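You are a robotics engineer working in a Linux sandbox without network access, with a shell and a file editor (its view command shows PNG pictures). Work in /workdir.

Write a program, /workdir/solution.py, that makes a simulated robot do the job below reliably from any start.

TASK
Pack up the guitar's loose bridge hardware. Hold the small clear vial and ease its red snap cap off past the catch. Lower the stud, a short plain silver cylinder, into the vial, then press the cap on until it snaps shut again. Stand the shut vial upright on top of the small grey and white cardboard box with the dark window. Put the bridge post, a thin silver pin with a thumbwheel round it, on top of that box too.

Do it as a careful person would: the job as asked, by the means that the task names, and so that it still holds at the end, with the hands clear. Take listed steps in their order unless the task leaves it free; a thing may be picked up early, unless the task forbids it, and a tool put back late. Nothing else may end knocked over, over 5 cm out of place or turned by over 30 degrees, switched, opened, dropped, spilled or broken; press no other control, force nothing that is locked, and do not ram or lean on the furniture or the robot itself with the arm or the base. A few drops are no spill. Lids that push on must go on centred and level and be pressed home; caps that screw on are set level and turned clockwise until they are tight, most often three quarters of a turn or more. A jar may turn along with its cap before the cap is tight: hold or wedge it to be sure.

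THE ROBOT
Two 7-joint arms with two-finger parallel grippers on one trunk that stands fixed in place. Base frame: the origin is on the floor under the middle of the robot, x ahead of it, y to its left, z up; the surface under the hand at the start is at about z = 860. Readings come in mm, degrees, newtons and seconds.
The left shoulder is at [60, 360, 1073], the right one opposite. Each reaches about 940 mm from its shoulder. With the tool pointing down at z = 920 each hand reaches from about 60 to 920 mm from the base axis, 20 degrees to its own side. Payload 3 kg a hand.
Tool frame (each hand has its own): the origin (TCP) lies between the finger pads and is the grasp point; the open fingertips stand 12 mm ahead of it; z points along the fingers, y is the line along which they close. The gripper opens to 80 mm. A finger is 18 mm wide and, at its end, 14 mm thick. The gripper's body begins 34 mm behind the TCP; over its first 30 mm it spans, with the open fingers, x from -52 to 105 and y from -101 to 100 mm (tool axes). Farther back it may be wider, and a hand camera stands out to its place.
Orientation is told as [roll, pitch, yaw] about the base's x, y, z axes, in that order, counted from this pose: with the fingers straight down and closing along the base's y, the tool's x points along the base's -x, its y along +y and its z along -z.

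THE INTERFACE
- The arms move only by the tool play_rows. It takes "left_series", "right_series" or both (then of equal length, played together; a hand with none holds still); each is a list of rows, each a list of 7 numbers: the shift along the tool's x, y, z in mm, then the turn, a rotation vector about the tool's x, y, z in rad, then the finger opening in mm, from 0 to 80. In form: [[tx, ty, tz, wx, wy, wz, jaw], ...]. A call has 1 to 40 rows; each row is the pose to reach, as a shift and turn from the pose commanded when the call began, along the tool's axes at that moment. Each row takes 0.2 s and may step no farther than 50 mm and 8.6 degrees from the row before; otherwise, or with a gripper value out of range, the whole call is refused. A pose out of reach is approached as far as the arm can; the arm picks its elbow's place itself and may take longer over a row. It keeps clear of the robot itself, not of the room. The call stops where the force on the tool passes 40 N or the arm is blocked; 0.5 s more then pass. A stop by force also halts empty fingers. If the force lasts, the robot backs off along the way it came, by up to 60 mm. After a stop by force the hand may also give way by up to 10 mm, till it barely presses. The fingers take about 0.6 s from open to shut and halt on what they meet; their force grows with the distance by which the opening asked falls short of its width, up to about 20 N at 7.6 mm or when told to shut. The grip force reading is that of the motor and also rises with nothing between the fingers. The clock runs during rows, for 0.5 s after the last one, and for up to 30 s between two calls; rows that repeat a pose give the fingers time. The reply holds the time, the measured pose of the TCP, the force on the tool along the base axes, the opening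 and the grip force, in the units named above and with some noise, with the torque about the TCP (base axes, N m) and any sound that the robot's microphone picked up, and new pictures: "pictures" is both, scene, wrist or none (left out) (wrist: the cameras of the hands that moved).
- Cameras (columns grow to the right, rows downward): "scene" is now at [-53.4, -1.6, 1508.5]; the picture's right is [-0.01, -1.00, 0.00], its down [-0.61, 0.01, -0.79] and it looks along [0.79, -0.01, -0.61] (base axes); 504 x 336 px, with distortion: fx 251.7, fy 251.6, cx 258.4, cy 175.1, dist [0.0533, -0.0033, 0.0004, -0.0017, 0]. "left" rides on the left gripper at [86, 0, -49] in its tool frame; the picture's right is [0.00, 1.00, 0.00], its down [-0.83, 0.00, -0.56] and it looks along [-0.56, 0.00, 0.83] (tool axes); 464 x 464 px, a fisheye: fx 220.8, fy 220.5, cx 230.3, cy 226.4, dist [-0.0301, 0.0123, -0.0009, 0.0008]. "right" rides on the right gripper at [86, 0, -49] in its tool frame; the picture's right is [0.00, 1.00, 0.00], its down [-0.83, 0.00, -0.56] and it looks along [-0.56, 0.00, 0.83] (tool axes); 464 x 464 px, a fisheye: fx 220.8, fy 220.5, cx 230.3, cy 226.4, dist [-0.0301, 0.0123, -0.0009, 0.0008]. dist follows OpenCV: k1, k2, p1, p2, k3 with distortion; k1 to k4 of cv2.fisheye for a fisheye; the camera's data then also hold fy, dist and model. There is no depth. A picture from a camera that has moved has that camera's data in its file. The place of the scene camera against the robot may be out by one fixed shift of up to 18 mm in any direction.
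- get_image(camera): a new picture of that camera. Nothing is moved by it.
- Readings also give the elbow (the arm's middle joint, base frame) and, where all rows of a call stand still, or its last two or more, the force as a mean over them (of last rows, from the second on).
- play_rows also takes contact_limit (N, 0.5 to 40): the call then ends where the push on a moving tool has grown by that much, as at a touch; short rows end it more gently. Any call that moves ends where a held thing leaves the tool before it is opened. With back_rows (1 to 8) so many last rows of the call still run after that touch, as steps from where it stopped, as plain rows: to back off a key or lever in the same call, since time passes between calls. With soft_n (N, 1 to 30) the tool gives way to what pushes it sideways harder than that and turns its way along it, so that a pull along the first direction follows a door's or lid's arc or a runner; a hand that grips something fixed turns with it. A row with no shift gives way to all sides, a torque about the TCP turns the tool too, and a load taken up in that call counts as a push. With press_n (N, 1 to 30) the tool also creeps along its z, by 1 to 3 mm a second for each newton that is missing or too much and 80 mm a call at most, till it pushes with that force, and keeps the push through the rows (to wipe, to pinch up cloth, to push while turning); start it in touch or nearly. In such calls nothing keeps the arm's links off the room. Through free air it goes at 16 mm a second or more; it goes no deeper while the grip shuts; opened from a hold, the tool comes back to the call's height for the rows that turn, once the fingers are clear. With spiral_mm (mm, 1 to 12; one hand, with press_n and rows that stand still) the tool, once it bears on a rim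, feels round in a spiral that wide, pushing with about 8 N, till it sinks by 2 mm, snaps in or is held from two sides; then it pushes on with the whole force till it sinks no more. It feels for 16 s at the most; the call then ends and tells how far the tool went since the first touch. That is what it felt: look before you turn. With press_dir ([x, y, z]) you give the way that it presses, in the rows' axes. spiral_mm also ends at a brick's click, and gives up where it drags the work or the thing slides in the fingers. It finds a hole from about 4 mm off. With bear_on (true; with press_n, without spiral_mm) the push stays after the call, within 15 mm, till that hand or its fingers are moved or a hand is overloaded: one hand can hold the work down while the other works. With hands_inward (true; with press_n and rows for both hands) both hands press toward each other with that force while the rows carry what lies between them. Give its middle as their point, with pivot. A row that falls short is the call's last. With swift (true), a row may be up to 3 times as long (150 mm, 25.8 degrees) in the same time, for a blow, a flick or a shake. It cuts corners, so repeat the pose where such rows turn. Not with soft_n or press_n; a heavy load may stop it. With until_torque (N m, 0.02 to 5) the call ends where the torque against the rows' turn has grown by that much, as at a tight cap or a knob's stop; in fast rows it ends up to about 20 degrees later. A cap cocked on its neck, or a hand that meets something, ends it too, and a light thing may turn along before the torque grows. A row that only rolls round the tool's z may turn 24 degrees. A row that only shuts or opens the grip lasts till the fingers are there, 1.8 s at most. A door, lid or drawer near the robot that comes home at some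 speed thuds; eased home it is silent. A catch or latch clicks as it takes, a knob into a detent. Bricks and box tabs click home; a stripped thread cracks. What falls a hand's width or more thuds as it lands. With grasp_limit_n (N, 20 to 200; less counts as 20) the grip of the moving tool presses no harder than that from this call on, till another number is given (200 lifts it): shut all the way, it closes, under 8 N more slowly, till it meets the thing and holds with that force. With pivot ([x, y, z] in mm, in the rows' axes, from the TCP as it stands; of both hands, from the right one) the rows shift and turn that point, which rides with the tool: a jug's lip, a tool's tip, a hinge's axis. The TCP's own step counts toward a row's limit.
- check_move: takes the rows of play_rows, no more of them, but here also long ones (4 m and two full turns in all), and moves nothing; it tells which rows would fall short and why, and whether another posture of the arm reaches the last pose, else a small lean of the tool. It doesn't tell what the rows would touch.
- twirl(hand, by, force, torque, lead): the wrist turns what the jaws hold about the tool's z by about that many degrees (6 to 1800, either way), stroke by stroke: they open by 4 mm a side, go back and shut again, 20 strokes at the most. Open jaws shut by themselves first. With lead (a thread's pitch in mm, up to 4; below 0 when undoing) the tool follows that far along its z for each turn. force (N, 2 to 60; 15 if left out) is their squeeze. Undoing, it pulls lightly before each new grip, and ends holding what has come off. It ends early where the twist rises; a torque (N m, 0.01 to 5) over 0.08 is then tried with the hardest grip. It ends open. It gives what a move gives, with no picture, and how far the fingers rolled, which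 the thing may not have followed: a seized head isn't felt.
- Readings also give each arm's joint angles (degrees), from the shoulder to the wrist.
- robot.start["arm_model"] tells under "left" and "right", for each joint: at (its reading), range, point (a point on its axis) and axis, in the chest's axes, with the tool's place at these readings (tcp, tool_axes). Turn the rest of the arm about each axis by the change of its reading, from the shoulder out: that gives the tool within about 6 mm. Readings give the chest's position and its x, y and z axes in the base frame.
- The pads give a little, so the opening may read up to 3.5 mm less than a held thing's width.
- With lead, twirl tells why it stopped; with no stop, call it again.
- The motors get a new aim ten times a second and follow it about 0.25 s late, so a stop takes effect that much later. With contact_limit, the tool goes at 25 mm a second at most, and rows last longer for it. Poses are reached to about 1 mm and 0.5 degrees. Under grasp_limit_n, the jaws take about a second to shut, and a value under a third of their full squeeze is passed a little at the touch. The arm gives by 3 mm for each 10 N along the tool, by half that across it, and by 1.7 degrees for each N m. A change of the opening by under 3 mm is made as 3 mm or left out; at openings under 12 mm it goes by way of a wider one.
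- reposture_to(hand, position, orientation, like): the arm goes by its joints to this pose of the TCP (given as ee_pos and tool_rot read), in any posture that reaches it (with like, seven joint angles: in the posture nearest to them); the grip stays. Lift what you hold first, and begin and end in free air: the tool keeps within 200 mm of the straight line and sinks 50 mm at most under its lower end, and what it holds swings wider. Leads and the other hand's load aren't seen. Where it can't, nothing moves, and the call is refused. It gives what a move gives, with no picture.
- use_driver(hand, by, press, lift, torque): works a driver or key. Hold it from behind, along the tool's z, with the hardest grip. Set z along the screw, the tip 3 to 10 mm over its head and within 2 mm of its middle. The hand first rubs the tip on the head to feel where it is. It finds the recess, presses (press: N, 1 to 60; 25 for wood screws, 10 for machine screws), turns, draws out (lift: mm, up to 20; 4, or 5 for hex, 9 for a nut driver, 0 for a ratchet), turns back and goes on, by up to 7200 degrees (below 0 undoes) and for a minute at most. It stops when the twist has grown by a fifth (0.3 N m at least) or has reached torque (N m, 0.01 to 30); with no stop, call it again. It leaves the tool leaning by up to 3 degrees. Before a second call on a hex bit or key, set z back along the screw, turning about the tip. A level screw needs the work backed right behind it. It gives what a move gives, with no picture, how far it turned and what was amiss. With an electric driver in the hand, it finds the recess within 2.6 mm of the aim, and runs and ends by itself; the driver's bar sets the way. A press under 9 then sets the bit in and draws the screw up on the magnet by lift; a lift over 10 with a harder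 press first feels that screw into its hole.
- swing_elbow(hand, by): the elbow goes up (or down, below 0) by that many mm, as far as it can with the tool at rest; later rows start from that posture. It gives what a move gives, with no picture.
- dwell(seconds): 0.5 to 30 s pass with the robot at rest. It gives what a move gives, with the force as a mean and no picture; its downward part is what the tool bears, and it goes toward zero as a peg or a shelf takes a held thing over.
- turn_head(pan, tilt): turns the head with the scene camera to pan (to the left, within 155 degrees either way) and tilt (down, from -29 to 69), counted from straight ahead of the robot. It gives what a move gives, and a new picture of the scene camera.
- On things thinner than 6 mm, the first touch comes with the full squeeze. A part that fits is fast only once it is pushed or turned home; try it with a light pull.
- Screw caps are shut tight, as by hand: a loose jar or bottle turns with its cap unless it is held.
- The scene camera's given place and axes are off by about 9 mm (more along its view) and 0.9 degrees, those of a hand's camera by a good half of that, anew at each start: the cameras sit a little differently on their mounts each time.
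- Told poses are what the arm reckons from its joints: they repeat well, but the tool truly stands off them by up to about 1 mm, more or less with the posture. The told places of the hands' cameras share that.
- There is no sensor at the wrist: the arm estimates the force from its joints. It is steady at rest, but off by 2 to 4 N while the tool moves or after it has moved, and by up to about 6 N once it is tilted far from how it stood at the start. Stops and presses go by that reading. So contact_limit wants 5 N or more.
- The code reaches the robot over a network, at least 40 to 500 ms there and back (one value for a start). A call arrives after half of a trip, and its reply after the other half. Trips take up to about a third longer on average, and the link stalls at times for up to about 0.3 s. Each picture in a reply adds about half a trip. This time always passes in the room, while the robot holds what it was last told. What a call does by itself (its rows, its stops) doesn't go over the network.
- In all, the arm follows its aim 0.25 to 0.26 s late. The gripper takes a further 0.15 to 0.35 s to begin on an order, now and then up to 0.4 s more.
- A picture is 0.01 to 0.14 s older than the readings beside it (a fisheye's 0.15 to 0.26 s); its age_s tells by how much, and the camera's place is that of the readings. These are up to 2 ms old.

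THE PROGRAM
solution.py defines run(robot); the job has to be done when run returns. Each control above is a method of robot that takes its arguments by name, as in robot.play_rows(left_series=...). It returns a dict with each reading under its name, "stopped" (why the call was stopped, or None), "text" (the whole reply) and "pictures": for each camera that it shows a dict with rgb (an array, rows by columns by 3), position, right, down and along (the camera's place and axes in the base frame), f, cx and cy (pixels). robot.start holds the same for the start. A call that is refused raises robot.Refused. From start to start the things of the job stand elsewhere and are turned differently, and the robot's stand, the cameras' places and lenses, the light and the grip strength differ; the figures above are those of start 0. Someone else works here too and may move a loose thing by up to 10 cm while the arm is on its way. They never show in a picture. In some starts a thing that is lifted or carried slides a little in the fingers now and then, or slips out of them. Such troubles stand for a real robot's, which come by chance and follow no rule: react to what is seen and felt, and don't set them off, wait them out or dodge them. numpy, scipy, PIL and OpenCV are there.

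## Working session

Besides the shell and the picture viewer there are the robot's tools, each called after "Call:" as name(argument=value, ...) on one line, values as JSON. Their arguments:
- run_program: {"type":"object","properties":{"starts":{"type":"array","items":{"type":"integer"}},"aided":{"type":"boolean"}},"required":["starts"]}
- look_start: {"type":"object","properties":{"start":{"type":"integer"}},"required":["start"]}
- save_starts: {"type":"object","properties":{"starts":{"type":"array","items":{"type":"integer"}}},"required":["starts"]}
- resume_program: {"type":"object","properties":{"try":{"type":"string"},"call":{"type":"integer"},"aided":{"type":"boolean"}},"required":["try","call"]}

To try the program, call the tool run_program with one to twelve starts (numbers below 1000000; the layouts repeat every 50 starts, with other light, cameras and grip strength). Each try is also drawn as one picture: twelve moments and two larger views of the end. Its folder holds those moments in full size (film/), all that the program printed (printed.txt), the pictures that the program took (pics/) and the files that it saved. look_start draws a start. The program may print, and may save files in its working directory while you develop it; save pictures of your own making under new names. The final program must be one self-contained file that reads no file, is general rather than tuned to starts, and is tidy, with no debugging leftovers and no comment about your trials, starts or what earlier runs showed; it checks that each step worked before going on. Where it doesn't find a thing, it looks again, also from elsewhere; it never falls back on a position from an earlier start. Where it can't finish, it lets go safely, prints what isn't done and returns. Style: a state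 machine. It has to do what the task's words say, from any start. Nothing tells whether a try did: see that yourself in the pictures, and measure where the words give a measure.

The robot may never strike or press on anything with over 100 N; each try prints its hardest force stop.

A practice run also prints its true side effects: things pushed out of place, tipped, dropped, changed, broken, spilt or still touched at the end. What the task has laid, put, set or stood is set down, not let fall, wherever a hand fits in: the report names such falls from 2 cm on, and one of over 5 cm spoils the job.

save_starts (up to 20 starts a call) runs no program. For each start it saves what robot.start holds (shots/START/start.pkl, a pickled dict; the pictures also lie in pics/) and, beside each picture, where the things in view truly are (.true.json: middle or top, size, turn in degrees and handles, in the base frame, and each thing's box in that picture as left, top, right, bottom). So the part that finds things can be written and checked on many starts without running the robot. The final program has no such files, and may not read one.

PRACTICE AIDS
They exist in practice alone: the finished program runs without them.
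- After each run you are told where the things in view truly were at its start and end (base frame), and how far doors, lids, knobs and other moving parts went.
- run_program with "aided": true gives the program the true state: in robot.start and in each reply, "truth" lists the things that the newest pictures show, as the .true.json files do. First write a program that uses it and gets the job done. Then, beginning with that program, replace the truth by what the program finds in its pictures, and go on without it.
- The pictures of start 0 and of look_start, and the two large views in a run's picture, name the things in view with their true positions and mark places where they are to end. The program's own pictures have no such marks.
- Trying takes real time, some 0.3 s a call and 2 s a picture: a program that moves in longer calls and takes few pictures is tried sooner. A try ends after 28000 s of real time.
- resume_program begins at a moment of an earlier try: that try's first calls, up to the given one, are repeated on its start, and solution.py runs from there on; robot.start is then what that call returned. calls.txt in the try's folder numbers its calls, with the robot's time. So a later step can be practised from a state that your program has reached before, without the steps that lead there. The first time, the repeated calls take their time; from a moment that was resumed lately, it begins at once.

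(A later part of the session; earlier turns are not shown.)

```bash
cd /workdir/dev; sed -n 1,480p sol.py
```

```text
"""Packs the guitar's bridge hardware: the stud into the vial, the vial and the post onto the box.

The left hand holds the vial as a vice while the right hand works the cap and the stud. A thing that
the right hand can't reach is brought over by the left and passed on by way of the bench. Things are
found in the hand cameras' pictures by their outlines. Lengths are in mm, angles in degrees.
"""
import math
import re
from collections import Counter, namedtuple

import cv2
import numpy as np
from scipy.spatial.transform import Rotation

UP = np.array([0.0, 0.0, 1.0])
BENCH = 860.0
BOX_HEIGHT, VIAL_HEIGHT, CAP_HEIGHT, STUD_HEIGHT = 33.0, 48.0, 12.0, 16.0

MOUNT = np.array([86.0, 0.0, -49.0])            # a hand camera's nominal place in the tool frame
PAD_SIDE, PAD_THICK, PAD_TIP = 9.0, 10.0, 8.4   # the corner of a finger pad that faces this camera
FINGER = 15.0                                   # the TCP's height over a surface that the fingertips just clear
REACH = 785.0                                   # from the shoulder, with the tool pointing down
CLEAR = BENCH + 75                              # a height that clears the things on the bench
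HOVER = CLEAR + 23                              # the height at which an empty hand passes over them

VICE = np.array([530.0, 170.0, BENCH + 145])    # where the left hand holds the vial
VICE_YAW = 90.0                                 # the right hand's yaw there: its camera faces the left hand
ENTRY = np.array([40.0, -125.0, 0.0])           # from the vice to where the right hand can rise beside it
SHARED = np.array([480.0, 90.0, BENCH])         # a part of the bench that both hands reach
TIP_YAW, TIP_FROM, TIP_TO = 180.0, 50.0, -35.0  # the yaw and the two tilts with which a fallen thing is stood up


# ---------------------------------------------------------------- geometry

def unit(vector):
    return vector / np.linalg.norm(vector, axis=-1, keepdims=True)


def heading(yaw, down=0.0):
    yaw, down = math.radians(yaw), math.radians(down)
    return np.array([math.cos(yaw) * math.cos(down), math.sin(yaw) * math.cos(down), -math.sin(down)])


def at_height(place, z):
    return np.array([place[0], place[1], z])


def apart(a, b):
    return math.hypot(a[0] - b[0], a[1] - b[1])


def orientation(yaw, tilt):
    """Tool axes: the camera trails the yaw, and a tilt above 0 swings the fingers to the camera's side."""
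    return Rotation.from_euler("ZY", [yaw, 180 + tilt], degrees=True).as_matrix()


def level_grid(centre, half, step):
    """Points of a level square round centre; columns run along x and rows along y."""
    ticks = np.arange(-round(half / step), round(half / step) + 1) * step
    x, y = np.meshgrid(centre[0] + ticks, centre[1] + ticks)
    return np.stack([x, y, np.full_like(x, centre[2])], -1)


def cylinder(axis, start, end, diameter):
    """Points on the two rims of a cylinder that runs from start to end along axis."""
    across = unit(np.cross(axis, [0.3, 0.5, 0.8]))
    angle = np.linspace(0, 2 * np.pi, 28, endpoint=False)[:, None]
    rim = diameter / 2 * (np.cos(angle) * across + np.sin(angle) * np.cross(axis, across))
    return np.vstack([rim + axis * start, rim + axis * end])


# ---------------------------------------------------------------- pictures

def blur(image, sigma):
    return cv2.GaussianBlur(image, (0, 0), sigma)


class View:
    """A picture of a hand camera, with the tool's pose and the camera's place on the tool."""

    def __init__(self, picture, tcp, tool, gap, mount):
        self.rgb = picture["rgb"].astype(np.float32)
        self.tcp, self.tool, self.gap, self.mount = tcp, tool, gap, mount
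        self.axes = np.column_stack([picture["right"], picture["down"], picture["along"]])
        self.focal = np.array([picture["f"], picture["fy"]])
        self.centre = np.array([picture["cx"], picture["cy"]])
        self.dist = picture["dist"]
        logs = np.log(self.rgb[40:290:3, 70:400:3] + 10)
        self.wood_warmth = max(np.percentile(logs[..., 0] - logs[..., 2], 65), 0.15)

    @property
    def eye(self):
        return self.tcp + self.tool @ self.mount

    def project(self, points):
        local = (points - self.eye) @ self.axes
        radius = np.hypot(local[..., 0], local[..., 1]) + 1e-9
        angle = np.arctan2(radius, local[..., 2])
        bent = angle * np.polyval([*self.dist[::-1], 1], angle * angle)
        return local[..., :2] * (bent / radius)[..., None] * self.focal + self.centre

    def sample(self, points):
        """The picture's colours at a grid of points in the room."""
        return cv2.remap(self.rgb, self.project(points).astype(np.float32), None, cv2.INTER_LINEAR)

    def sees(self, points):
        """Which points lie inside the fisheye's circle and beyond the hand's own fingers."""
        ray = (points - self.eye) @ self.tool
        inside = np.linalg.norm(self.project(points) - self.centre, axis=-1) < 222
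        return inside & (ray[..., 2] > -0.86 * ray[..., 0])

    def in_line(self, point, z):
        """The point at height z that shows at the same place in the picture as the given one."""
        return self.eye + (point - self.eye) * (z - self.eye[2]) / (point[2] - self.eye[2])


def mount_from_fingers(views):
    """The camera's true place on the tool, from where the corners of the two dark pads show."""
    step = 0.2
    y, z = np.meshgrid(np.arange(-12, 34, step), np.arange(-22, 30, step))
    flank_rows, pad_columns, finger_columns, slack = (round(mm / step) for mm in (13, 8, 5, 1.5))
    scores = []
    for side in (-1, 1):
        score = 0
        for view in views:
            local = np.stack([np.full_like(y, PAD_SIDE), side * (view.gap / 2 + y), z], -1)
            light = np.log(view.sample(view.tcp + local @ view.tool.T).mean(-1) + 30)
            along, across = np.tanh(np.gradient(blur(light, 2), step))
            flank = cv2.blur(across, (1, flank_rows), anchor=(0, flank_rows - 1))
            pad_end = cv2.blur(along, (pad_columns, 1), anchor=(pad_columns - 1, 0))
            finger_end = cv2.blur(abs(along), (finger_columns, 1), anchor=(0, 0))
            score = score + np.maximum(flank, 0) * np.maximum(pad_end + 0.5 * finger_end, 0)
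        scores.append(blur(score, 1))
    tip = z[np.argmax(scores[0].max(1) * scores[1].max(1)), 0]
    corners = [np.argmax(score * (abs(z - tip) <= slack * step)) for score in scores]
    ys, zs, half = y.flat[corners], z.flat[corners], views[0].gap / 2
    scale = (half + PAD_THICK) / (half + ys.mean())
    seen = np.array([PAD_SIDE, (ys[1] - ys[0]) / 2, zs.mean()])
    return np.array([PAD_SIDE, 0, PAD_TIP]) + (views[0].mount - seen) * scale


# A cue turns a level cut of a picture into three layers: a tone that marks the thing, and its edges.

def edges(layers, step, full):
    """Strength and direction of edges, as the cosine and the sine of twice their angle."""
    dy, dx = np.gradient(np.atleast_3d(blur(layers, 0.45 / step)), step, axis=(0, 1))
    power = (dx * dx + dy * dy).sum(-1) + 1e-9
    gain = np.tanh(np.sqrt(power) / full) / power
    return (dx * dx - dy * dy).sum(-1) * gain, (2 * dx * dy).sum(-1) * gain


def light_and_hue(rgb):
    logs = np.log(rgb + 10)
    return np.dstack([logs.mean(-1), logs[..., 2] - logs[..., 0]])


def metal_cue(rgb, step):
    """Bare metal is greyer than the wood round it, or darker without the deeper hue of a stain."""
    ground = cv2.medianBlur(rgb.astype(np.uint8), int(20 / step) * 2 + 1).astype(np.float32)
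    change = light_and_hue(blur(rgb, 0.5 / step)) - light_and_hue(ground)
    tone = np.tanh((change[..., 1] + 0.5 * np.maximum(-change[..., 0], 0)) / 0.25)
    return np.dstack([tone, *edges(light_and_hue(rgb), step, 0.1)])


def redness(rgb):
    """From 0 to 1: red, also where a highlight turns it pink."""
    return np.tanh(np.maximum(red_excess(rgb) - 0.1, 0) / 0.3)


def red_excess(rgb):
    return (rgb[..., 0] + rgb[..., 2] - 2 * rgb[..., 1]) / (rgb[..., 0] + 15)


def red_cue(rgb, step):
    return np.dstack([redness(rgb), *edges(red_excess(rgb), step, 0.2)])


def print_cue(rgb, step):
    layers = light_and_hue(rgb)
    return np.dstack([np.tanh(2 * (layers[..., 0] - np.median(layers[..., 0]))), *edges(layers, step, 0.2 / step)])


def clutter(view, rgb, step):
    """From 0 on bare wood, stained or shaded, to 1 on what has another colour or sharp detail."""
    red, green, blue = cv2.split(np.log(blur(rgb, 1 / step) + 10))
    pale = (0.7 - (red - blue) / view.wood_warmth) / 0.25
    tinted = (abs(red + blue - 2 * green) - 0.2) / 0.1
    detail = (abs(red - blur(red, 4 / step)) - 0.06) / 0.08
    return np.clip(np.maximum.reduce([pale, tinted, detail]), 0, 1)


def change(before, after, grid, step):
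    """From 0 to 1: how far the later of two pictures from one pose departs from the earlier, shadows aside."""
    old, new = (np.log(blur(view.sample(grid), 0.7) + 15) for view in (before, after))
    new -= blur(np.clip(new - old, -0.3, 0.3), 14 / step)
    beside = np.ones((3, 3))
    excess = np.maximum(new - cv2.dilate(old, beside), cv2.erode(old, beside) - new).max(-1)
    return np.clip((excess - 0.04) / 0.12, 0, 1)


def part_stencil(parts, eye, step, half):
    """The cue expected of a thing made of convex parts, seen from eye, on the level of its origin."""
    size = 2 * round(half / step) + 1
    body, whole = np.zeros((2, size, size), np.float32)
    for points, weight in parts:
        flat = eye[:2] + (points - eye)[:, :2] * (eye[2] / (eye[2] - points[:, 2]))[:, None]
        hull = cv2.convexHull(np.round((flat / step + size // 2) * 3 + 1).astype(np.int32))
        fine = cv2.fillConvexPoly(np.zeros((size * 3, size * 3), np.float32), hull, 1.0)
        mask = cv2.resize(fine, (size, size), interpolation=cv2.INTER_AREA)
        body, whole = np.maximum(body, mask * weight), np.maximum(whole, mask)
    ring = np.maximum(np.minimum(4 * blur(whole, 3 / step), 1) - 2 * blur(whole, 0.5 / step), 0)
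    cos, sin = edges(body, step, 2.0)
    length = np.hypot(cos, sin).sum()
    return np.dstack([body / body.sum() - ring / ring.sum(), cos / length, sin / length]) / 2


def box_stencil(yaw, step, half):
    """The cue expected of the box's top: a white half and a grey half, with the window across them."""
    def inside(distance):
        return np.clip(distance / step + 0.5, 0, 1)

    grid = level_grid(np.zeros(3), half, step)
    along, across = grid @ heading(yaw), grid @ heading(yaw + 90)
    top = inside(63 - abs(along)) * inside(30 - abs(across))
    window = inside(35.5 - abs(along - 1)) * inside(16.5 - abs(across - 1.8))
    white = top * inside(across - 1) * (1 - window)
    dark = top - white
    cos, sin = edges(white - 0.7 * (dark + window), step, 1 / step)
    length = np.hypot(cos, sin).sum()
    return np.dstack([0.15 * (white / white.sum() - dark / dark.sum()), cos / length, sin / length])


def best_fit(view, around, reach, step, cue, stencils):
    """The score, the place and the index of the stencil that fits best within reach of a point."""
    border = len(stencils[0]) // 2
    grid = level_grid(around, reach + border * step, step)
    layers = cue(view.sample(grid), step).astype(np.float32)
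    scores = np.array([cv2.matchTemplate(layers, s.astype(np.float32), cv2.TM_CCORR) for s in stencils])
    index, row, column = np.unravel_index(np.argmax(scores), scores.shape)
    return scores[index, row, column], grid[row + border, column + border], index


def fit_at(view, cue, parts, place):
    """How well a thing made of those parts fits the picture at just that place."""
    return best_fit(view, place, 0, 0.5, cue, [part_stencil(parts, view.eye - place, 0.5, 28)])[0]


# ---------------------------------------------------------------- the things

# A way in which a thing can rest: the heights over the support of its origin, of its top and of the TCP
# that grips it, and its parts for each yaw.
Rest = namedtuple("Rest", "name height top grip shapes")
# thinnest is the least gap at which the fingers hold it, least the score from which a close look counts as it.
Kind = namedtuple("Kind", "name cue width length thinnest least rests")
# sure tells that the thing was made out on the bare bench, rather than on or among others.
Sighting = namedtuple("Sighting", "kind rest place yaw score view sure")
Grasp = namedtuple("Grasp", "yaw tilt shift opening")


def post_parts(axis):
    return [(cylinder(axis, -1.75, 1.75, 15.3), 0.45), (cylinder(axis, 1.75, 5.3, 7.0), 1.0),
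            (cylinder(axis, 5.3, 17.5, 3.7), 1.0)]


def cap_parts(axis):
    return [(cylinder(axis, -6, 6, 24.4), 1.0)]


def stud_parts(axis):
    return [(cylinder(axis, -8, 8, 13.6), 1.0)]


def stud_top_parts():
    return [(cylinder(UP, -0.5, 0, 13.6), 1.0), (cylinder(UP, -STUD_HEIGHT, 0, 13.6), 0.25)]


def tube_parts(axis):
    return [(cylinder(axis, -18, 18, 23), 1.0)]


def lying(height, top, parts, period, droop=0.0):
    return Rest("lying", height, top, FINGER, {yaw: parts(heading(yaw, droop)) for yaw in range(0, period, 10)})


def upright(height, top, grip, parts):
    return Rest("upright", height, top, grip, {0: parts})


VIAL = Kind("vial", red_cue, 24, VIAL_HEIGHT, 19, 0.45, [
    upright(VIAL_HEIGHT - 6, VIAL_HEIGHT, VIAL_HEIGHT - CAP_HEIGHT + FINGER, cap_parts(UP)),
    lying(12, 22, cap_parts, 180)])
OPEN_VIAL = Kind("open vial", metal_cue, 23, 36, 19, 0.4, [
    upright(18, 36, 40, tube_parts(UP)), lying(11.5, 21, tube_parts, 180)])
CAP = Kind("cap", red_cue, 24, CAP_HEIGHT, 8, 0.45, [
    upright(6, CAP_HEIGHT, FINGER, cap_parts(UP)), lying(12, 22, cap_parts, 180)])
STUD = Kind("stud", metal_cue, 14, STUD_HEIGHT, 10, 0.38, [
    upright(STUD_HEIGHT, STUD_HEIGHT, FINGER + 4, stud_top_parts()), lying(7, 14, stud_parts, 180)])
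POST = Kind("post", metal_cue, 15, 19, 2, 0.33, [
    lying(7.9, 12, post_parts, 360, 18), upright(1.75, 8, FINGER + 1.5, post_parts(UP))])
UPTURNED = CAP.rests[0]._replace(name="upturned")


def identify(view, kind, near, reach=10.0, rests=None, top=None):
    """How and where the thing rests if it is what shows near that point: on the bench, or with its top that high."""
    sightings = []
    for rest in rests or kind.rests:
        around = view.in_line(near, (BENCH if top is None else top - rest.top) + rest.height)
        yaws, step = list(rest.shapes), 0.5
        half = 1.3 * max(np.linalg.norm(points, axis=1).max() for points, _ in rest.shapes[yaws[0]]) + 6
        stencils = [part_stencil(rest.shapes[yaw], view.eye - around, step, half) for yaw in yaws]
        score, place, index = best_fit(view, around, reach, step, kind.cue, stencils)
        sightings.append(Sighting(kind, rest, place, yaws[index], score, view, top is None))
    best = max(sightings, key=lambda sighting: sighting.score)
    if kind is VIAL and best.rest.name == "lying":
        return best._replace(yaw=vial_yaw(view, best.place))
    if kind is CAP and best.rest.name == "upright" and is_hollow(view, best.place + 6 * UP):
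        return best._replace(rest=UPTURNED)
    return best


def with_height(sighting, views):
    """The sighting, moved along its line of sight to where pictures from other places show the thing best."""
    def fit(place):
        return sum(fit_at(view, sighting.kind.cue, parts, place) * unit(view.eye - place)[2] ** 4
                   for view in views if view.sees(place))

    parts, z = sighting.rest.shapes[sighting.yaw], sighting.place[2]
    heights = np.arange(max(z - 10, BENCH + sighting.rest.height), z + 16)
    return sighting._replace(place=max((sighting.view.in_line(sighting.place, z) for z in heights), key=fit))


def vial_yaw(view, cap):
    """The way from the bottom of a lying vial to its cap."""
    step, yaws = 1.0, np.arange(0, 360, 3)
    grid = level_grid(cap, 60, step)
    warmth = -light_and_hue(view.sample(grid))[..., 1]

    def body_warmth(yaw):
        along, across = (grid - cap) @ heading(yaw), (grid - cap) @ heading(yaw + 90)
        return warmth[(along < -14) & (along > -42) & (abs(across) < 11)].mean()

    return min(yaws, key=body_warmth)


def is_hollow(view, top):
    """Whether a cap, seen from above, shows a bright rim with a dark groove inside it."""
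    radii = np.arange(8, 12.1, 0.25)
    spokes = np.array([top + np.outer(radii, heading(yaw)) for yaw in range(0, 360, 10)])
    red = view.sample(spokes)[..., 0] + 10
    return np.median(red[:, radii >= 10.5].max(1) / red[:, radii <= 10.5].min(1)) > 1.25


def likely_spots(view, kind, centre, half):
    """Places where the thing's cue stands out as a small patch on plain wood, the clearest first."""
    step, outer = 1.25, kind.width / 2 + 20
    grid = level_grid(at_height(centre, BENCH + kind.rests[0].height), half + outer, step)
    far = np.linalg.norm(level_grid(np.zeros(3), outer, step), axis=-1)
    ring = ((far > kind.width / 2 + 8) & (far < outer)).astype(np.float32)
    rgb = view.sample(grid)
    tone = np.maximum(kind.cue(rgb, step)[..., 0], 0)
    score = blur(tone, kind.width / 4 / step) - cv2.filter2D(tone + clutter(view, rgb, step), -1, ring / ring.sum())
    usable = view.sees(grid) & (abs(grid - centre)[..., :2].max(-1) <= half)
    score = (score * np.sqrt(unit(view.eye - grid)[..., 2])).astype(np.float32)
    peaks = (score == cv2.dilate(score, np.ones((17, 17)))) & (score > 0.15) & usable
    return [(score[row, column], grid[row, column])
            for row, column in sorted(np.argwhere(peaks), key=lambda peak: -score[tuple(peak)])]


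def likely_sightings(view, kind, centre, half):
    """Sightings with their ranks, which tell how well they fit and how clearly they stand out; the best first."""
    ranked = []
    for clearness, spot in likely_spots(view, kind, centre, half)[:5]:
        sighting = identify(view, kind, spot)
        ranked.append((clearness + sighting.score, sighting))
    return sorted(ranked, key=lambda pair: -pair[0])


def changed_places(befores, afters, kind):
    """Points in the room where something new shows in pairs of pictures from several poses, with their scores."""
    step, layers = 2.0, []
    grids = [level_grid([620, 0, z], 460, step)[:, 90:-60] for z in np.arange(BENCH + 8, CLEAR + 10, 5)]
    for grid in grids:
        total, weights = 0, 0.3
        for before, after in zip(befores, afters):
            weight = after.sees(grid) * unit(after.eye - grids[0])[..., 2] ** 3
            rgb = after.sample(grid)
            red = redness(rgb)
            marked = red if kind.cue is red_cue else clutter(after, rgb, step) * (1 - red)
            total, weights = total + weight * marked * change(before, after, grid, step), weights + weight
        layers.append(blur(total / weights, kind.width / 4 / step) * (1 - (grid[0, 0, 2] - BENCH) / 300))
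    score, level = np.max(layers, 0), np.argmax(layers, 0)
    peaks = np.argwhere((score == cv2.dilate(score, np.ones((19, 19)))) & (score > 0.15))
    return [(score[row, column], grids[level[row, column]][row, column]) for row, column in peaks]


def changed_way(befores, afters, place, start, end):
    """The yaw along which most has changed between those two distances from the place."""
    grid = level_grid(place, end + 15, 1.0)
    changed = sum(change(before, after, grid, 1.0) * unit(after.eye - place)[2] ** 4
                  for before, after in zip(befores, afters) if after.sees(place))

    def share(yaw):
        along, across = (grid - place) @ heading(yaw), (grid - place) @ heading(yaw + 90)
        return np.mean(changed * ((along > start) & (along < end) & (abs(across) < end / 4)))

    return max(range(0, 360, 5), key=share)


def middle_of(sighting):
    """The point over which the thing is gripped."""
    lying_vial = sighting.kind is VIAL and sighting.rest.name == "lying"
    return sighting.place - 19 * lying_vial * heading(sighting.yaw)


def crowding(sighting, grasps):
    """For each grasp, how much other than bare bench lies under the fingers and, counting less, under the hand."""
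    step, centre = 1.5, middle_of(sighting) - sighting.rest.height * UP
    grid = level_grid(centre, 120, step)
    taken = clutter(sighting.view, sighting.view.sample(grid), step) * sighting.view.sees(grid)
    costs = []
    for grasp in grasps:
        along = (grid - centre) @ heading(grasp.yaw) - grasp.shift
        across = abs((grid - centre) @ heading(grasp.yaw + 90))
        fingers = (abs(along) < 12) & (abs(across - grasp.opening / 2 - 8) < 10)
        costs.append(taken[fingers].mean() + 0.2 * taken[(along < 50) & (along > -105) & (across < 100)].mean())
    return np.array(costs)


def is_alone(sighting):
    """Whether there is bare bench all round the thing."""
    step, centre = 1.5, at_height(middle_of(sighting), BENCH)
    grid = level_grid(centre, 60, step)
    beyond = np.linalg.norm(grid - centre, axis=-1) - max(sighting.kind.width, sighting.kind.length) / 2
    return clutter(sighting.view, sighting.view.sample(grid), step)[(beyond > 8) & (beyond < 22)].mean() < 0.15


def alike(grasp, other):
    """From 0 to 1: how nearly two grasps put the fingers in the same places."""
    turn = math.sin(math.radians(grasp.yaw - other.yaw))
    shift = grasp.shift * heading(grasp.yaw) - other.shift * heading(other.yaw)
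    return 0.5 * math.exp(-(turn / 0.35) ** 2 - (np.linalg.norm(shift) / 5) ** 2)


def stud_shows(view, cap_top):
    """Whether the stud's highlights and shades, rather than an even grey, show down in the open vial."""
    centre = cap_top - (VIAL_HEIGHT - STUD_HEIGHT) * UP
    grid = level_grid(centre, 6, 0.5)
    light = view.sample(grid).mean(-1)[np.linalg.norm(grid - centre, axis=-1) < 6]
    dark, bright = np.percentile(light + 10, [8, 98])
    return bright > 1.6 * dark


def locate_box(view, around, reach):
    """The middle of the box's top and the yaw of its long side, or None."""
    place, yaws = at_height(around, BENCH + BOX_HEIGHT), np.arange(0, 360, 6.0)
    for step in (2.5, 1.0):
        stencils = [box_stencil(yaw, step, 75) for yaw in yaws]
        score, place, index = best_fit(view, place, reach, step, print_cue, stencils)
        yaw, yaws, reach = yaws[index], yaws[index] + np.arange(-5, 6), 6
    return (place, yaw) if score > 0.5 else None


def free_spot(view, wanted, limit_y):
    """The place short of limit_y with bare bench all round it that lies nearest to the wanted one."""
    step = 2.0
    grid = level_grid(wanted, 170, step)
    bare = (clutter(view, view.sample(grid), step) < 0.5) & view.sees(grid)
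    room = cv2.distanceTransform(np.pad(bare, 1).astype(np.uint8), cv2.DIST_L2, 5)[1:-1, 1:-1] * step
    merit = np.minimum(room, 60) - 0.25 * np.linalg.norm(grid - wanted, axis=-1) - 1000 * (grid[..., 1] > limit_y)
    return grid[np.unravel_index(np.argmax(merit), merit.shape)]


def cap_top_under(view, axis_place):
    """The height of the top of a cap that stands on the upright line through that place, or None."""
    score, top = max((fit_at(view, red_cue, cap_parts(UP), at_height(axis_place, z - 6)), z)
                     for z in np.arange(axis_place[2] - 12, axis_place[2] + 12, 0.5))
    return top if score > 0.35 else None


# ---------------------------------------------------------------- the robot
```

```bash
cd /workdir/dev; sed -n 480,880p sol.py
```

```text
# ---------------------------------------------------------------- the robot

class Setback(Exception):
    """A step didn't work; the argument says how."""


class Link:
    """The robot's controls, with the newest readings and the sounds heard since the list was last cleared."""

    def __init__(self, robot):
        self.robot, self.readings, self.sounds = robot, dict(robot.start), []

    def call(self, control, **arguments):
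        try:
            reply = getattr(self.robot, control)(**arguments)
        except self.robot.Refused as refusal:
            raise Setback(f"{control} was refused: {refusal}") from None
        self.readings.update(reply)
        self.sounds += re.findall(r"heard: (.*)", reply["text"])
        return reply

    def has_heard(self, sound):
        return any(sound in line for line in self.sounds)


class Hand:
    """One arm. Its pose is a place, a yaw that is counted through whole turns, and a tilt."""

    def __init__(self, link, name):
        self.link, self.name = link, name
        self.side = 1 if name == "left" else -1
        self.shoulder = np.array([60.0, 360.0 * self.side])
        self.mount, self.jaw = MOUNT, self.gap
        self.holds, self.hang = None, 0.0   # the kind of thing in the fingers, and how far it reaches below the TCP
        self.yaw = self.tilt = 0.0
        self.read_angles()

    @property
    def tcp(self):
        return np.array(self.link.readings[self.name + "_ee_pos"], float)

    @property
    def tool(self):
        turn = Rotation.from_euler("xyz", self.link.readings[self.name + "_tool_rot"], degrees=True)
        return turn.as_matrix() @ orientation(0, 0)

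    @property
    def gap(self):
        return self.link.readings[self.name + "_finger_gap"]

    @property
    def push(self):
        """The upward force on the tool."""
        return self.link.readings[self.name + "_wrist_force"][2]

    @property
    def slipped(self):
        return self.holds is not None and self.gap < self.holds.thinnest - 1

    def read_angles(self):
        tool = self.tool
        self.yaw += (math.degrees(math.atan2(-tool[0, 1], tool[1, 1])) - self.yaw + 180) % 360 - 180
        self.tilt = math.degrees(math.atan2(-tool[:, 2] @ heading(self.yaw), -tool[2, 2]))

    def bearing(self, place):
        return math.degrees(math.atan2(place[1] - self.shoulder[1], place[0] - self.shoulder[0]))

    def reaches(self, place, margin=0.0):
        return apart(place, self.shoulder) < REACH - margin

    def lean(self, place):
        """The outward tilt that it takes to reach the place."""
        return float(np.clip((apart(place, self.shoulder) - REACH) / 4, 0, 40))

    def yaws(self, place, yaw, period, wanted=None):
        """The yaws, a period apart, that the wrist can take there, the nearest to the wanted or present one first."""
        options = yaw % period + np.arange(-360, 360, period)
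        turns = self.side * (options - self.bearing(place))
        wanted = self.yaw if wanted is None else wanted
        return sorted(options[(turns > -197) & (turns < 107)], key=lambda option: abs(option - wanted))

    def play(self, rows, **options):
        """Plays the rows and tells whether they ended at a touch; any other stop is a setback."""
        series = [[float(value) for value in (*row, self.jaw)] for row in rows]
        stopped = self.link.call("play_rows", **{self.name + "_series": series}, **options)["stopped"]
        if self.slipped or "left the tool" in (stopped or ""):
            self.link.call("dwell", seconds=1.5)
            if self.slipped:
                raise Setback(f"the {self.holds.name} slipped out of the {self.name} hand")
        elif stopped and "contact_limit" not in options:
            raise Setback(f"the {self.name} hand was stopped: {stopped}")
        return bool(stopped)

    def move(self, place=None, yaw=None, tilt=None, jaw=None, step=None):
        """Goes straight to the pose; what is left out stays as it is."""
        goal = np.array([*(self.tcp if place is None else place),
                         self.yaw if yaw is None else yaw, self.tilt if tilt is None else tilt])
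        self.jaw = self.jaw if jaw is None else jaw
        step = step or (14 if self.holds else 40)
        while True:
            start, tool = np.array([*self.tcp, self.yaw, self.tilt]), self.tool
            way = goal - start
            count = math.ceil(max(np.linalg.norm(way[:3]) / step, np.linalg.norm(way[3:]) / 7, 1))
            poses = [start + way * min(k / count, 1) for k in range(1, min(count + 1, 40) + 1)]
            rows = [[*(pose[:3] - start[:3]) @ tool,
                     *Rotation.from_matrix(tool.T @ orientation(*pose[3:])).as_rotvec()] for pose in poses]
            try:
                stopped = self.play(rows)
                self.yaw, self.tilt = poses[-1][3:]
            finally:
                self.read_angles()
            if stopped:
                continue
            if np.linalg.norm(self.tcp - poses[-1][:3]) > 8 or abs([self.yaw, self.tilt] - poses[-1][3:]).max() > 4:
                raise Setback(f"the {self.name} hand fell short of {goal.round()}")
            if count <= 40:
                return

    def settle(self, place):
        """Moves to the place, and makes up in damped steps for what the arm misses it by."""
        for _ in range(4):
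            miss = place - self.tcp
            if np.linalg.norm(miss) > 0.6:
                self.move(self.tcp + miss * (1 if np.linalg.norm(miss) > 2 else 0.6), step=15)

    def lift(self, by, step=15.0, **options):
        """Moves straight up, or down; tells whether it ended at a touch."""
        count = min(math.ceil(abs(by) / step) or 1, 40)
        return self.play([[*(UP * by * k / count) @ self.tool, 0, 0, 0] for k in range(1, count + 1)], **options)

    def sink_to(self, z, step=5.0, limit=7.0):
        """Feels its way down to that height; tells the height of a touch, if there was one, and backs off from it."""
        if self.tcp[2] < z + 1 or not self.lift(z - self.tcp[2], step, contact_limit=limit):
            return None
        height = self.tcp[2]
        self.lift(1.8, 2)
        return height

    def lower_onto(self, z, early, late):
        """Sinks to a touch that is expected at height z, slowly over the last stretch."""
        return self.sink_to(z + early) or self.sink_to(z - late, 1, 5)

    def set_jaw(self, jaw):
        self.jaw = jaw
        self.play([[0] * 6] * 3)

    def grip(self, kind, hang):
        """Shuts the fingers and tells whether the gap is that of the thing; if not, they open again."""
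        opening = self.jaw
        self.set_jaw(0)
        if kind.thinnest < self.gap < min(math.hypot(kind.width, kind.length) + 2, opening - 3):
            self.holds, self.hang = kind, hang
        else:
            self.set_jaw(opening)
        return self.holds is kind

    def release(self, by=12.0):
        self.holds = None
        self.set_jaw(self.gap + by)

    def swing(self, place, yaw, tilt):
        """Carries a load to the place on a bow round the shoulder, which keeps it off the near side of the bench."""
        if apart(self.tcp, place) > 250:
            near, far = sorted(apart(point, self.shoulder) for point in (self.tcp, place))
            out = min(far, (near + far) / 2 + 50) * heading(self.bearing((self.tcp + place) / 2))
            self.move(at_height(self.shoulder, place[2]) + out, (self.yaw + yaw) / 2)
        self.move(place, yaw, tilt)

    def travel(self, place, yaw, tilt=0.0, jaw=None):
        """Goes to the place or, where that is among the things on the bench, to just over them."""
        clear = CLEAR + self.hang if self.holds else HOVER
        goal = at_height(place, max(place[2], clear))
        far = self.holds and apart(place, self.tcp) > 100
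        if self.tcp[2] < clear - 3 or far:
            self.move(at_height(self.tcp, clear))
        if far:
            self.swing(at_height(place, clear), yaw, tilt)
        if not far or goal[2] > clear:
            self.move(goal, yaw, tilt, jaw)

    def look(self):
        picture = self.link.call("get_image", camera=self.name)["pictures"][self.name]
        return View(picture, self.tcp, self.tool, self.gap, self.mount)

    def look_down_on(self, place, height, yaw=None):
        """A picture from over the place, with the TCP at that height over the bench."""
        def stand(option):
            return at_height(place, BENCH + height) + 70 * heading(option)

        def fits(option):
            there = stand(option)
            return (option in self.yaws(there, option, 15) and self.reaches(there, 0.2 * height)
                    and apart(there, self.shoulder) > 270)

        wanted = self.yaw if yaw is None else yaw
        best = next(filter(fits, self.yaws(place, wanted, 15, wanted)), None)
        if best is not None:
            self.travel(stand(best), best)
        else:
            bearing = self.bearing(place)
            farthest = at_height(self.shoulder, BENCH + height) + REACH * heading(bearing)
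            self.travel(farthest, bearing - 180 * self.side, 25)
        return self.look()

    def sweep(self):
        """Pictures from the same poses each time, on two bows that cover the ways along which loads are carried."""
        views = []
        for out, bearings in ((690, range(0, 56, 11)), (530, range(55, 24, -15))):
            for bearing in bearings:
                self.travel(at_height(self.shoulder, BENCH + 150) + out * heading(bearing), bearing + 180, 0, 80)
                views.append(self.look())
        return views

    def calibrate(self, centre):
        """Finds the camera's place on the tool, with different ground behind the fingers each time."""
        views = []
        for shift, yaw in ((0, 0), (40, 25), (0, 50)):
            self.move(centre + shift * heading(0), -self.side * yaw, 0, 80)
            views.append(self.look())
        mount = mount_from_fingers(views)
        if np.linalg.norm(mount - MOUNT) > 18:
            raise Setback(f"the {self.name} camera doesn't show the fingers where they should be")
        self.mount = mount


# ---------------------------------------------------------------- the job

class Job:
    """The state machine: each state does one step, checks it and returns the next state."""

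    SETBACKS = 10               # in a row, with nothing gripped in between
    VISITS = 40                 # of any one state
    AIMS = (0.0, 2.5, -2.5)     # tried in turn over the vial, along the line on which no finger centres it

    def __init__(self, robot):
        self.link = Link(robot)
        self.left, self.right = Hand(self.link, "left"), Hand(self.link, "right")
        self.opened = self.vial_set = self.post_set = False
        self.packed = False     # whether the stud is in the vial; None while that is in doubt
        self.places = {}        # where each thing was last seen, put down or lost
        self.lost = set()       # the things that have fallen and not been gripped since
        self.failed = []        # the grasps that have failed since the last good one
        self.setbacks = 0       # how many there have been since then
        self.misses = Counter()  # how often the stud and the cap have missed the vial
        self.baseline = None    # a sweep from before anything was moved
        self.box = None         # the middle of its top and its yaw
        self.cap_offset = None  # while the vial is in the vice: the top of its cap, from the left hand's TCP
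        self.sighting = None    # of the thing that is being taken
        self.carrier = None     # the hand that is bringing it to the shared spot
        self.turn = 0.0         # that hand's yaw less the thing's

    def run(self):
        state, visits = self.prepare, Counter()
        while state:
            visits[state.__name__] += 1
            if self.setbacks > self.SETBACKS or (visits[state.__name__] > self.VISITS and state != self.recover):
                return self.give_up()
            try:
                state = state()
            except Setback as setback:
                print(f"{state.__name__}: {setback}")
                self.setbacks += 1
                state = self.recover
        print("The job is done.")

    # -- finding

    def make_way_for(self, hand, place):
        """Takes the other hand aside, unless it is the vice and far enough from the place."""
        other = self.left if hand is self.right else self.right
        aside = np.array([440, 600 * other.side, BENCH + 220])
        if other is self.left and self.cap_offset is not None:
            if apart(other.tcp, place) < 330 and apart(other.tcp, VICE) < 200:
                other.move(VICE + [0, 330, 0])
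        elif apart(other.tcp, aside) > 20:
            other.travel(aside, 0.0)

    def hand_for(self, place):
        """The right hand, unless the place is far to the left and the left hand is free."""
        far = place[1] > SHARED[1] and not self.right.reaches(place, 40)
        hand = self.left if far and self.cap_offset is None else self.right
        self.make_way_for(hand, place)
        return hand

    def lose(self, kind, near):
        self.places[kind.name] = at_height(near, BENCH)
        self.lost.add(kind.name)

    def find(self, kind, home, half):
        """Looks where the thing last was, at what has changed, and then from several sides round its home."""
        known = self.places.get(kind.name)
        sighting = known is not None and kind.name not in self.lost and self.close_look(kind, known)
        if known is not None:
            sighting = sighting or self.search_changes(kind, known) or self.survey(kind, known, half)
        for centre in [home, home + [90, 90, 0], home - [0, 130, 0], SHARED + [60, 220, 0]]:
            sighting = sighting or self.survey(kind, centre, half)
        if not sighting:
            raise Setback(f"the {kind.name} isn't to be seen")
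        self.places[kind.name] = sighting.place
        return sighting

    def survey(self, kind, centre, half):
        """One picture of the bench round centre, and a close look at the likeliest things in it."""
        view = self.hand_for(centre).look_down_on(centre, 120 + 0.45 * half)
        for rank, guess in likely_sightings(view, kind, centre, half)[:2]:
            sighting = rank > 0.65 - 0.02 * self.setbacks and self.close_look(kind, guess.place)
            if sighting:
                return sighting
        return None

    def close_look(self, kind, place):
        """Confirms a guess from straight above, following the thing if it has moved."""
        for _ in range(3):
            hand = self.hand_for(place)
            if not hand.reaches(place, -130):
                return None
            view = hand.look_down_on(place, 98 + 15 * (kind is VIAL))
            found = [(rank - apart(sighting.place, place) / 250, sighting)
                     for rank, sighting in likely_sightings(view, kind, place, 120)
                     if min(sighting.score, rank - 0.55) > kind.least - 0.02 * self.setbacks]
            if not found:
                return None
            sighting = max(found, key=lambda pair: pair[0])[1]
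            if apart(sighting.place, place) < 30:
                return sighting
            place = sighting.place
        return None

    def search_changes(self, kind, fell_at):
        """Finds a fallen thing, also on or among others, as what is new since the first sweep."""
        self.make_way_for(self.right, VICE)
        pairs = self.baseline, self.right.sweep()
        others = [place for name, place in self.places.items() if name != kind.name and name not in self.lost]
        changes = [(score - apart(place, fell_at) / 1500, place) for score, place in changed_places(*pairs, kind)
                   if all(apart(place, other) > 20 + (place[2] - BENCH) / 3 + other[2] - BENCH for other in others)]
        merit, place = max(changes, key=lambda pair: pair[0], default=(-1, None))
        if merit < 0.25 - 0.04 * self.setbacks:
            return None
        view = self.hand_for(place).look_down_on(place, place[2] - BENCH + 85)
        sighting = identify(view, kind, place, 6)
        on_bench = abs(place[2] - BENCH - sighting.rest.top) < 12
        if on_bench and sighting.score > kind.least and is_alone(sighting):
            return sighting
        rises = range(-4, 17, 4) if kind.cue is red_cue else [0]
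        sighting = max((identify(view, kind, place, 4, top=place[2] + rise) for rise in rises), key=lambda s: s.score)
        if kind is VIAL:
            return sighting._replace(yaw=changed_way(*pairs, sighting.place, 12, 42) + 180)
        if sighting.score < 0.7 * kind.least:
            return sighting._replace(place=at_height(place, sighting.place[2]))
        return with_height(sighting, pairs[1])

    def find_box(self, height, yaw):
        """Notes where the box is, and returns the picture that shows it."""
        right = self.right
        centre = self.box[0] if self.box else at_height(right.shoulder + [660, 110], BENCH)
        for shift, rise in ((0, 0), (0, 50), (120, 50), (-120, 50)):
            over = centre + shift * heading(90)
            view = right.look_down_on(over, height + rise, yaw)
            box = locate_box(view, over, 250)
            if box:
                self.box = box[0], box[1] % 180 - 180
                return view
        raise Setback("the box isn't to be seen")

    # -- handling

    def take(self, kind, home, half, then):
        """Finds the thing and takes it with the right hand, or goes to the state that makes this possible."""
        right = self.right
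        sighting = self.sighting = self.find(kind, home, half)
        rest, place = sighting.rest, sighting.place
        if not sighting.sure or self.hand_for(place) is self.left or right.lean(place) > 14:
            return self.bring_round
        if rest.name != "upright" and kind is not POST:
            askew = rest is not UPTURNED and (sighting.yaw - TIP_YAW + 15) % (360 if kind is VIAL else 180) > 30
            return self.bring_round if askew or apart(place, SHARED) > 80 else self.tip_up
        if self.pick(right, sighting, self.grasps(right, sighting)).shift and kind is not POST:
            self.carrier, self.turn = right, 0.0
            return self.set_aside
        return then

    def grasps(self, hand, sighting):
        """Ways to take a thing: first those with room for the fingers, across it and unlike the ones that failed."""
        kind, place, lies = sighting.kind, sighting.place, sighting.rest.name == "lying"
        outward, tilt = hand.bearing(place) - 188 * hand.side, hand.lean(place)
        wanted = outward if tilt or kind is STUD else sighting.yaw + 180 if lies else hand.yaw
        grasps, costs = [], []
        for yaw in hand.yaws(place, sighting.yaw if lies else wanted, 15):
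            across, along = abs(heading(yaw - sighting.yaw if lies else 0)[:2])
            off = abs(yaw - wanted) if tilt else abs((yaw - wanted + 180) % 360 - 180)
            for shift, play in ((0, 19), (0, 10), (4, 10), (-4, 10)):
                grasps.append(Grasp(yaw, tilt, shift, across * kind.width + along * kind.length + play))
                costs.append(0.15 * along + across * along + 0.2 * (play < 19) + 0.01 * abs(shift)
                             + off / 2000 + (tilt > 0) * (off / 60) ** 4)
        costs = costs + crowding(sighting, grasps)
        for _ in range(5):
            likeness = [sum(alike(grasp, other) for other in self.failed) for grasp in grasps]
            yield grasps[np.argmin(costs + np.array(likeness))]

    def pick(self, hand, sighting, grasps):
        """Tries grasps till the fingers get down round the thing, grips it and returns the grasp."""
```

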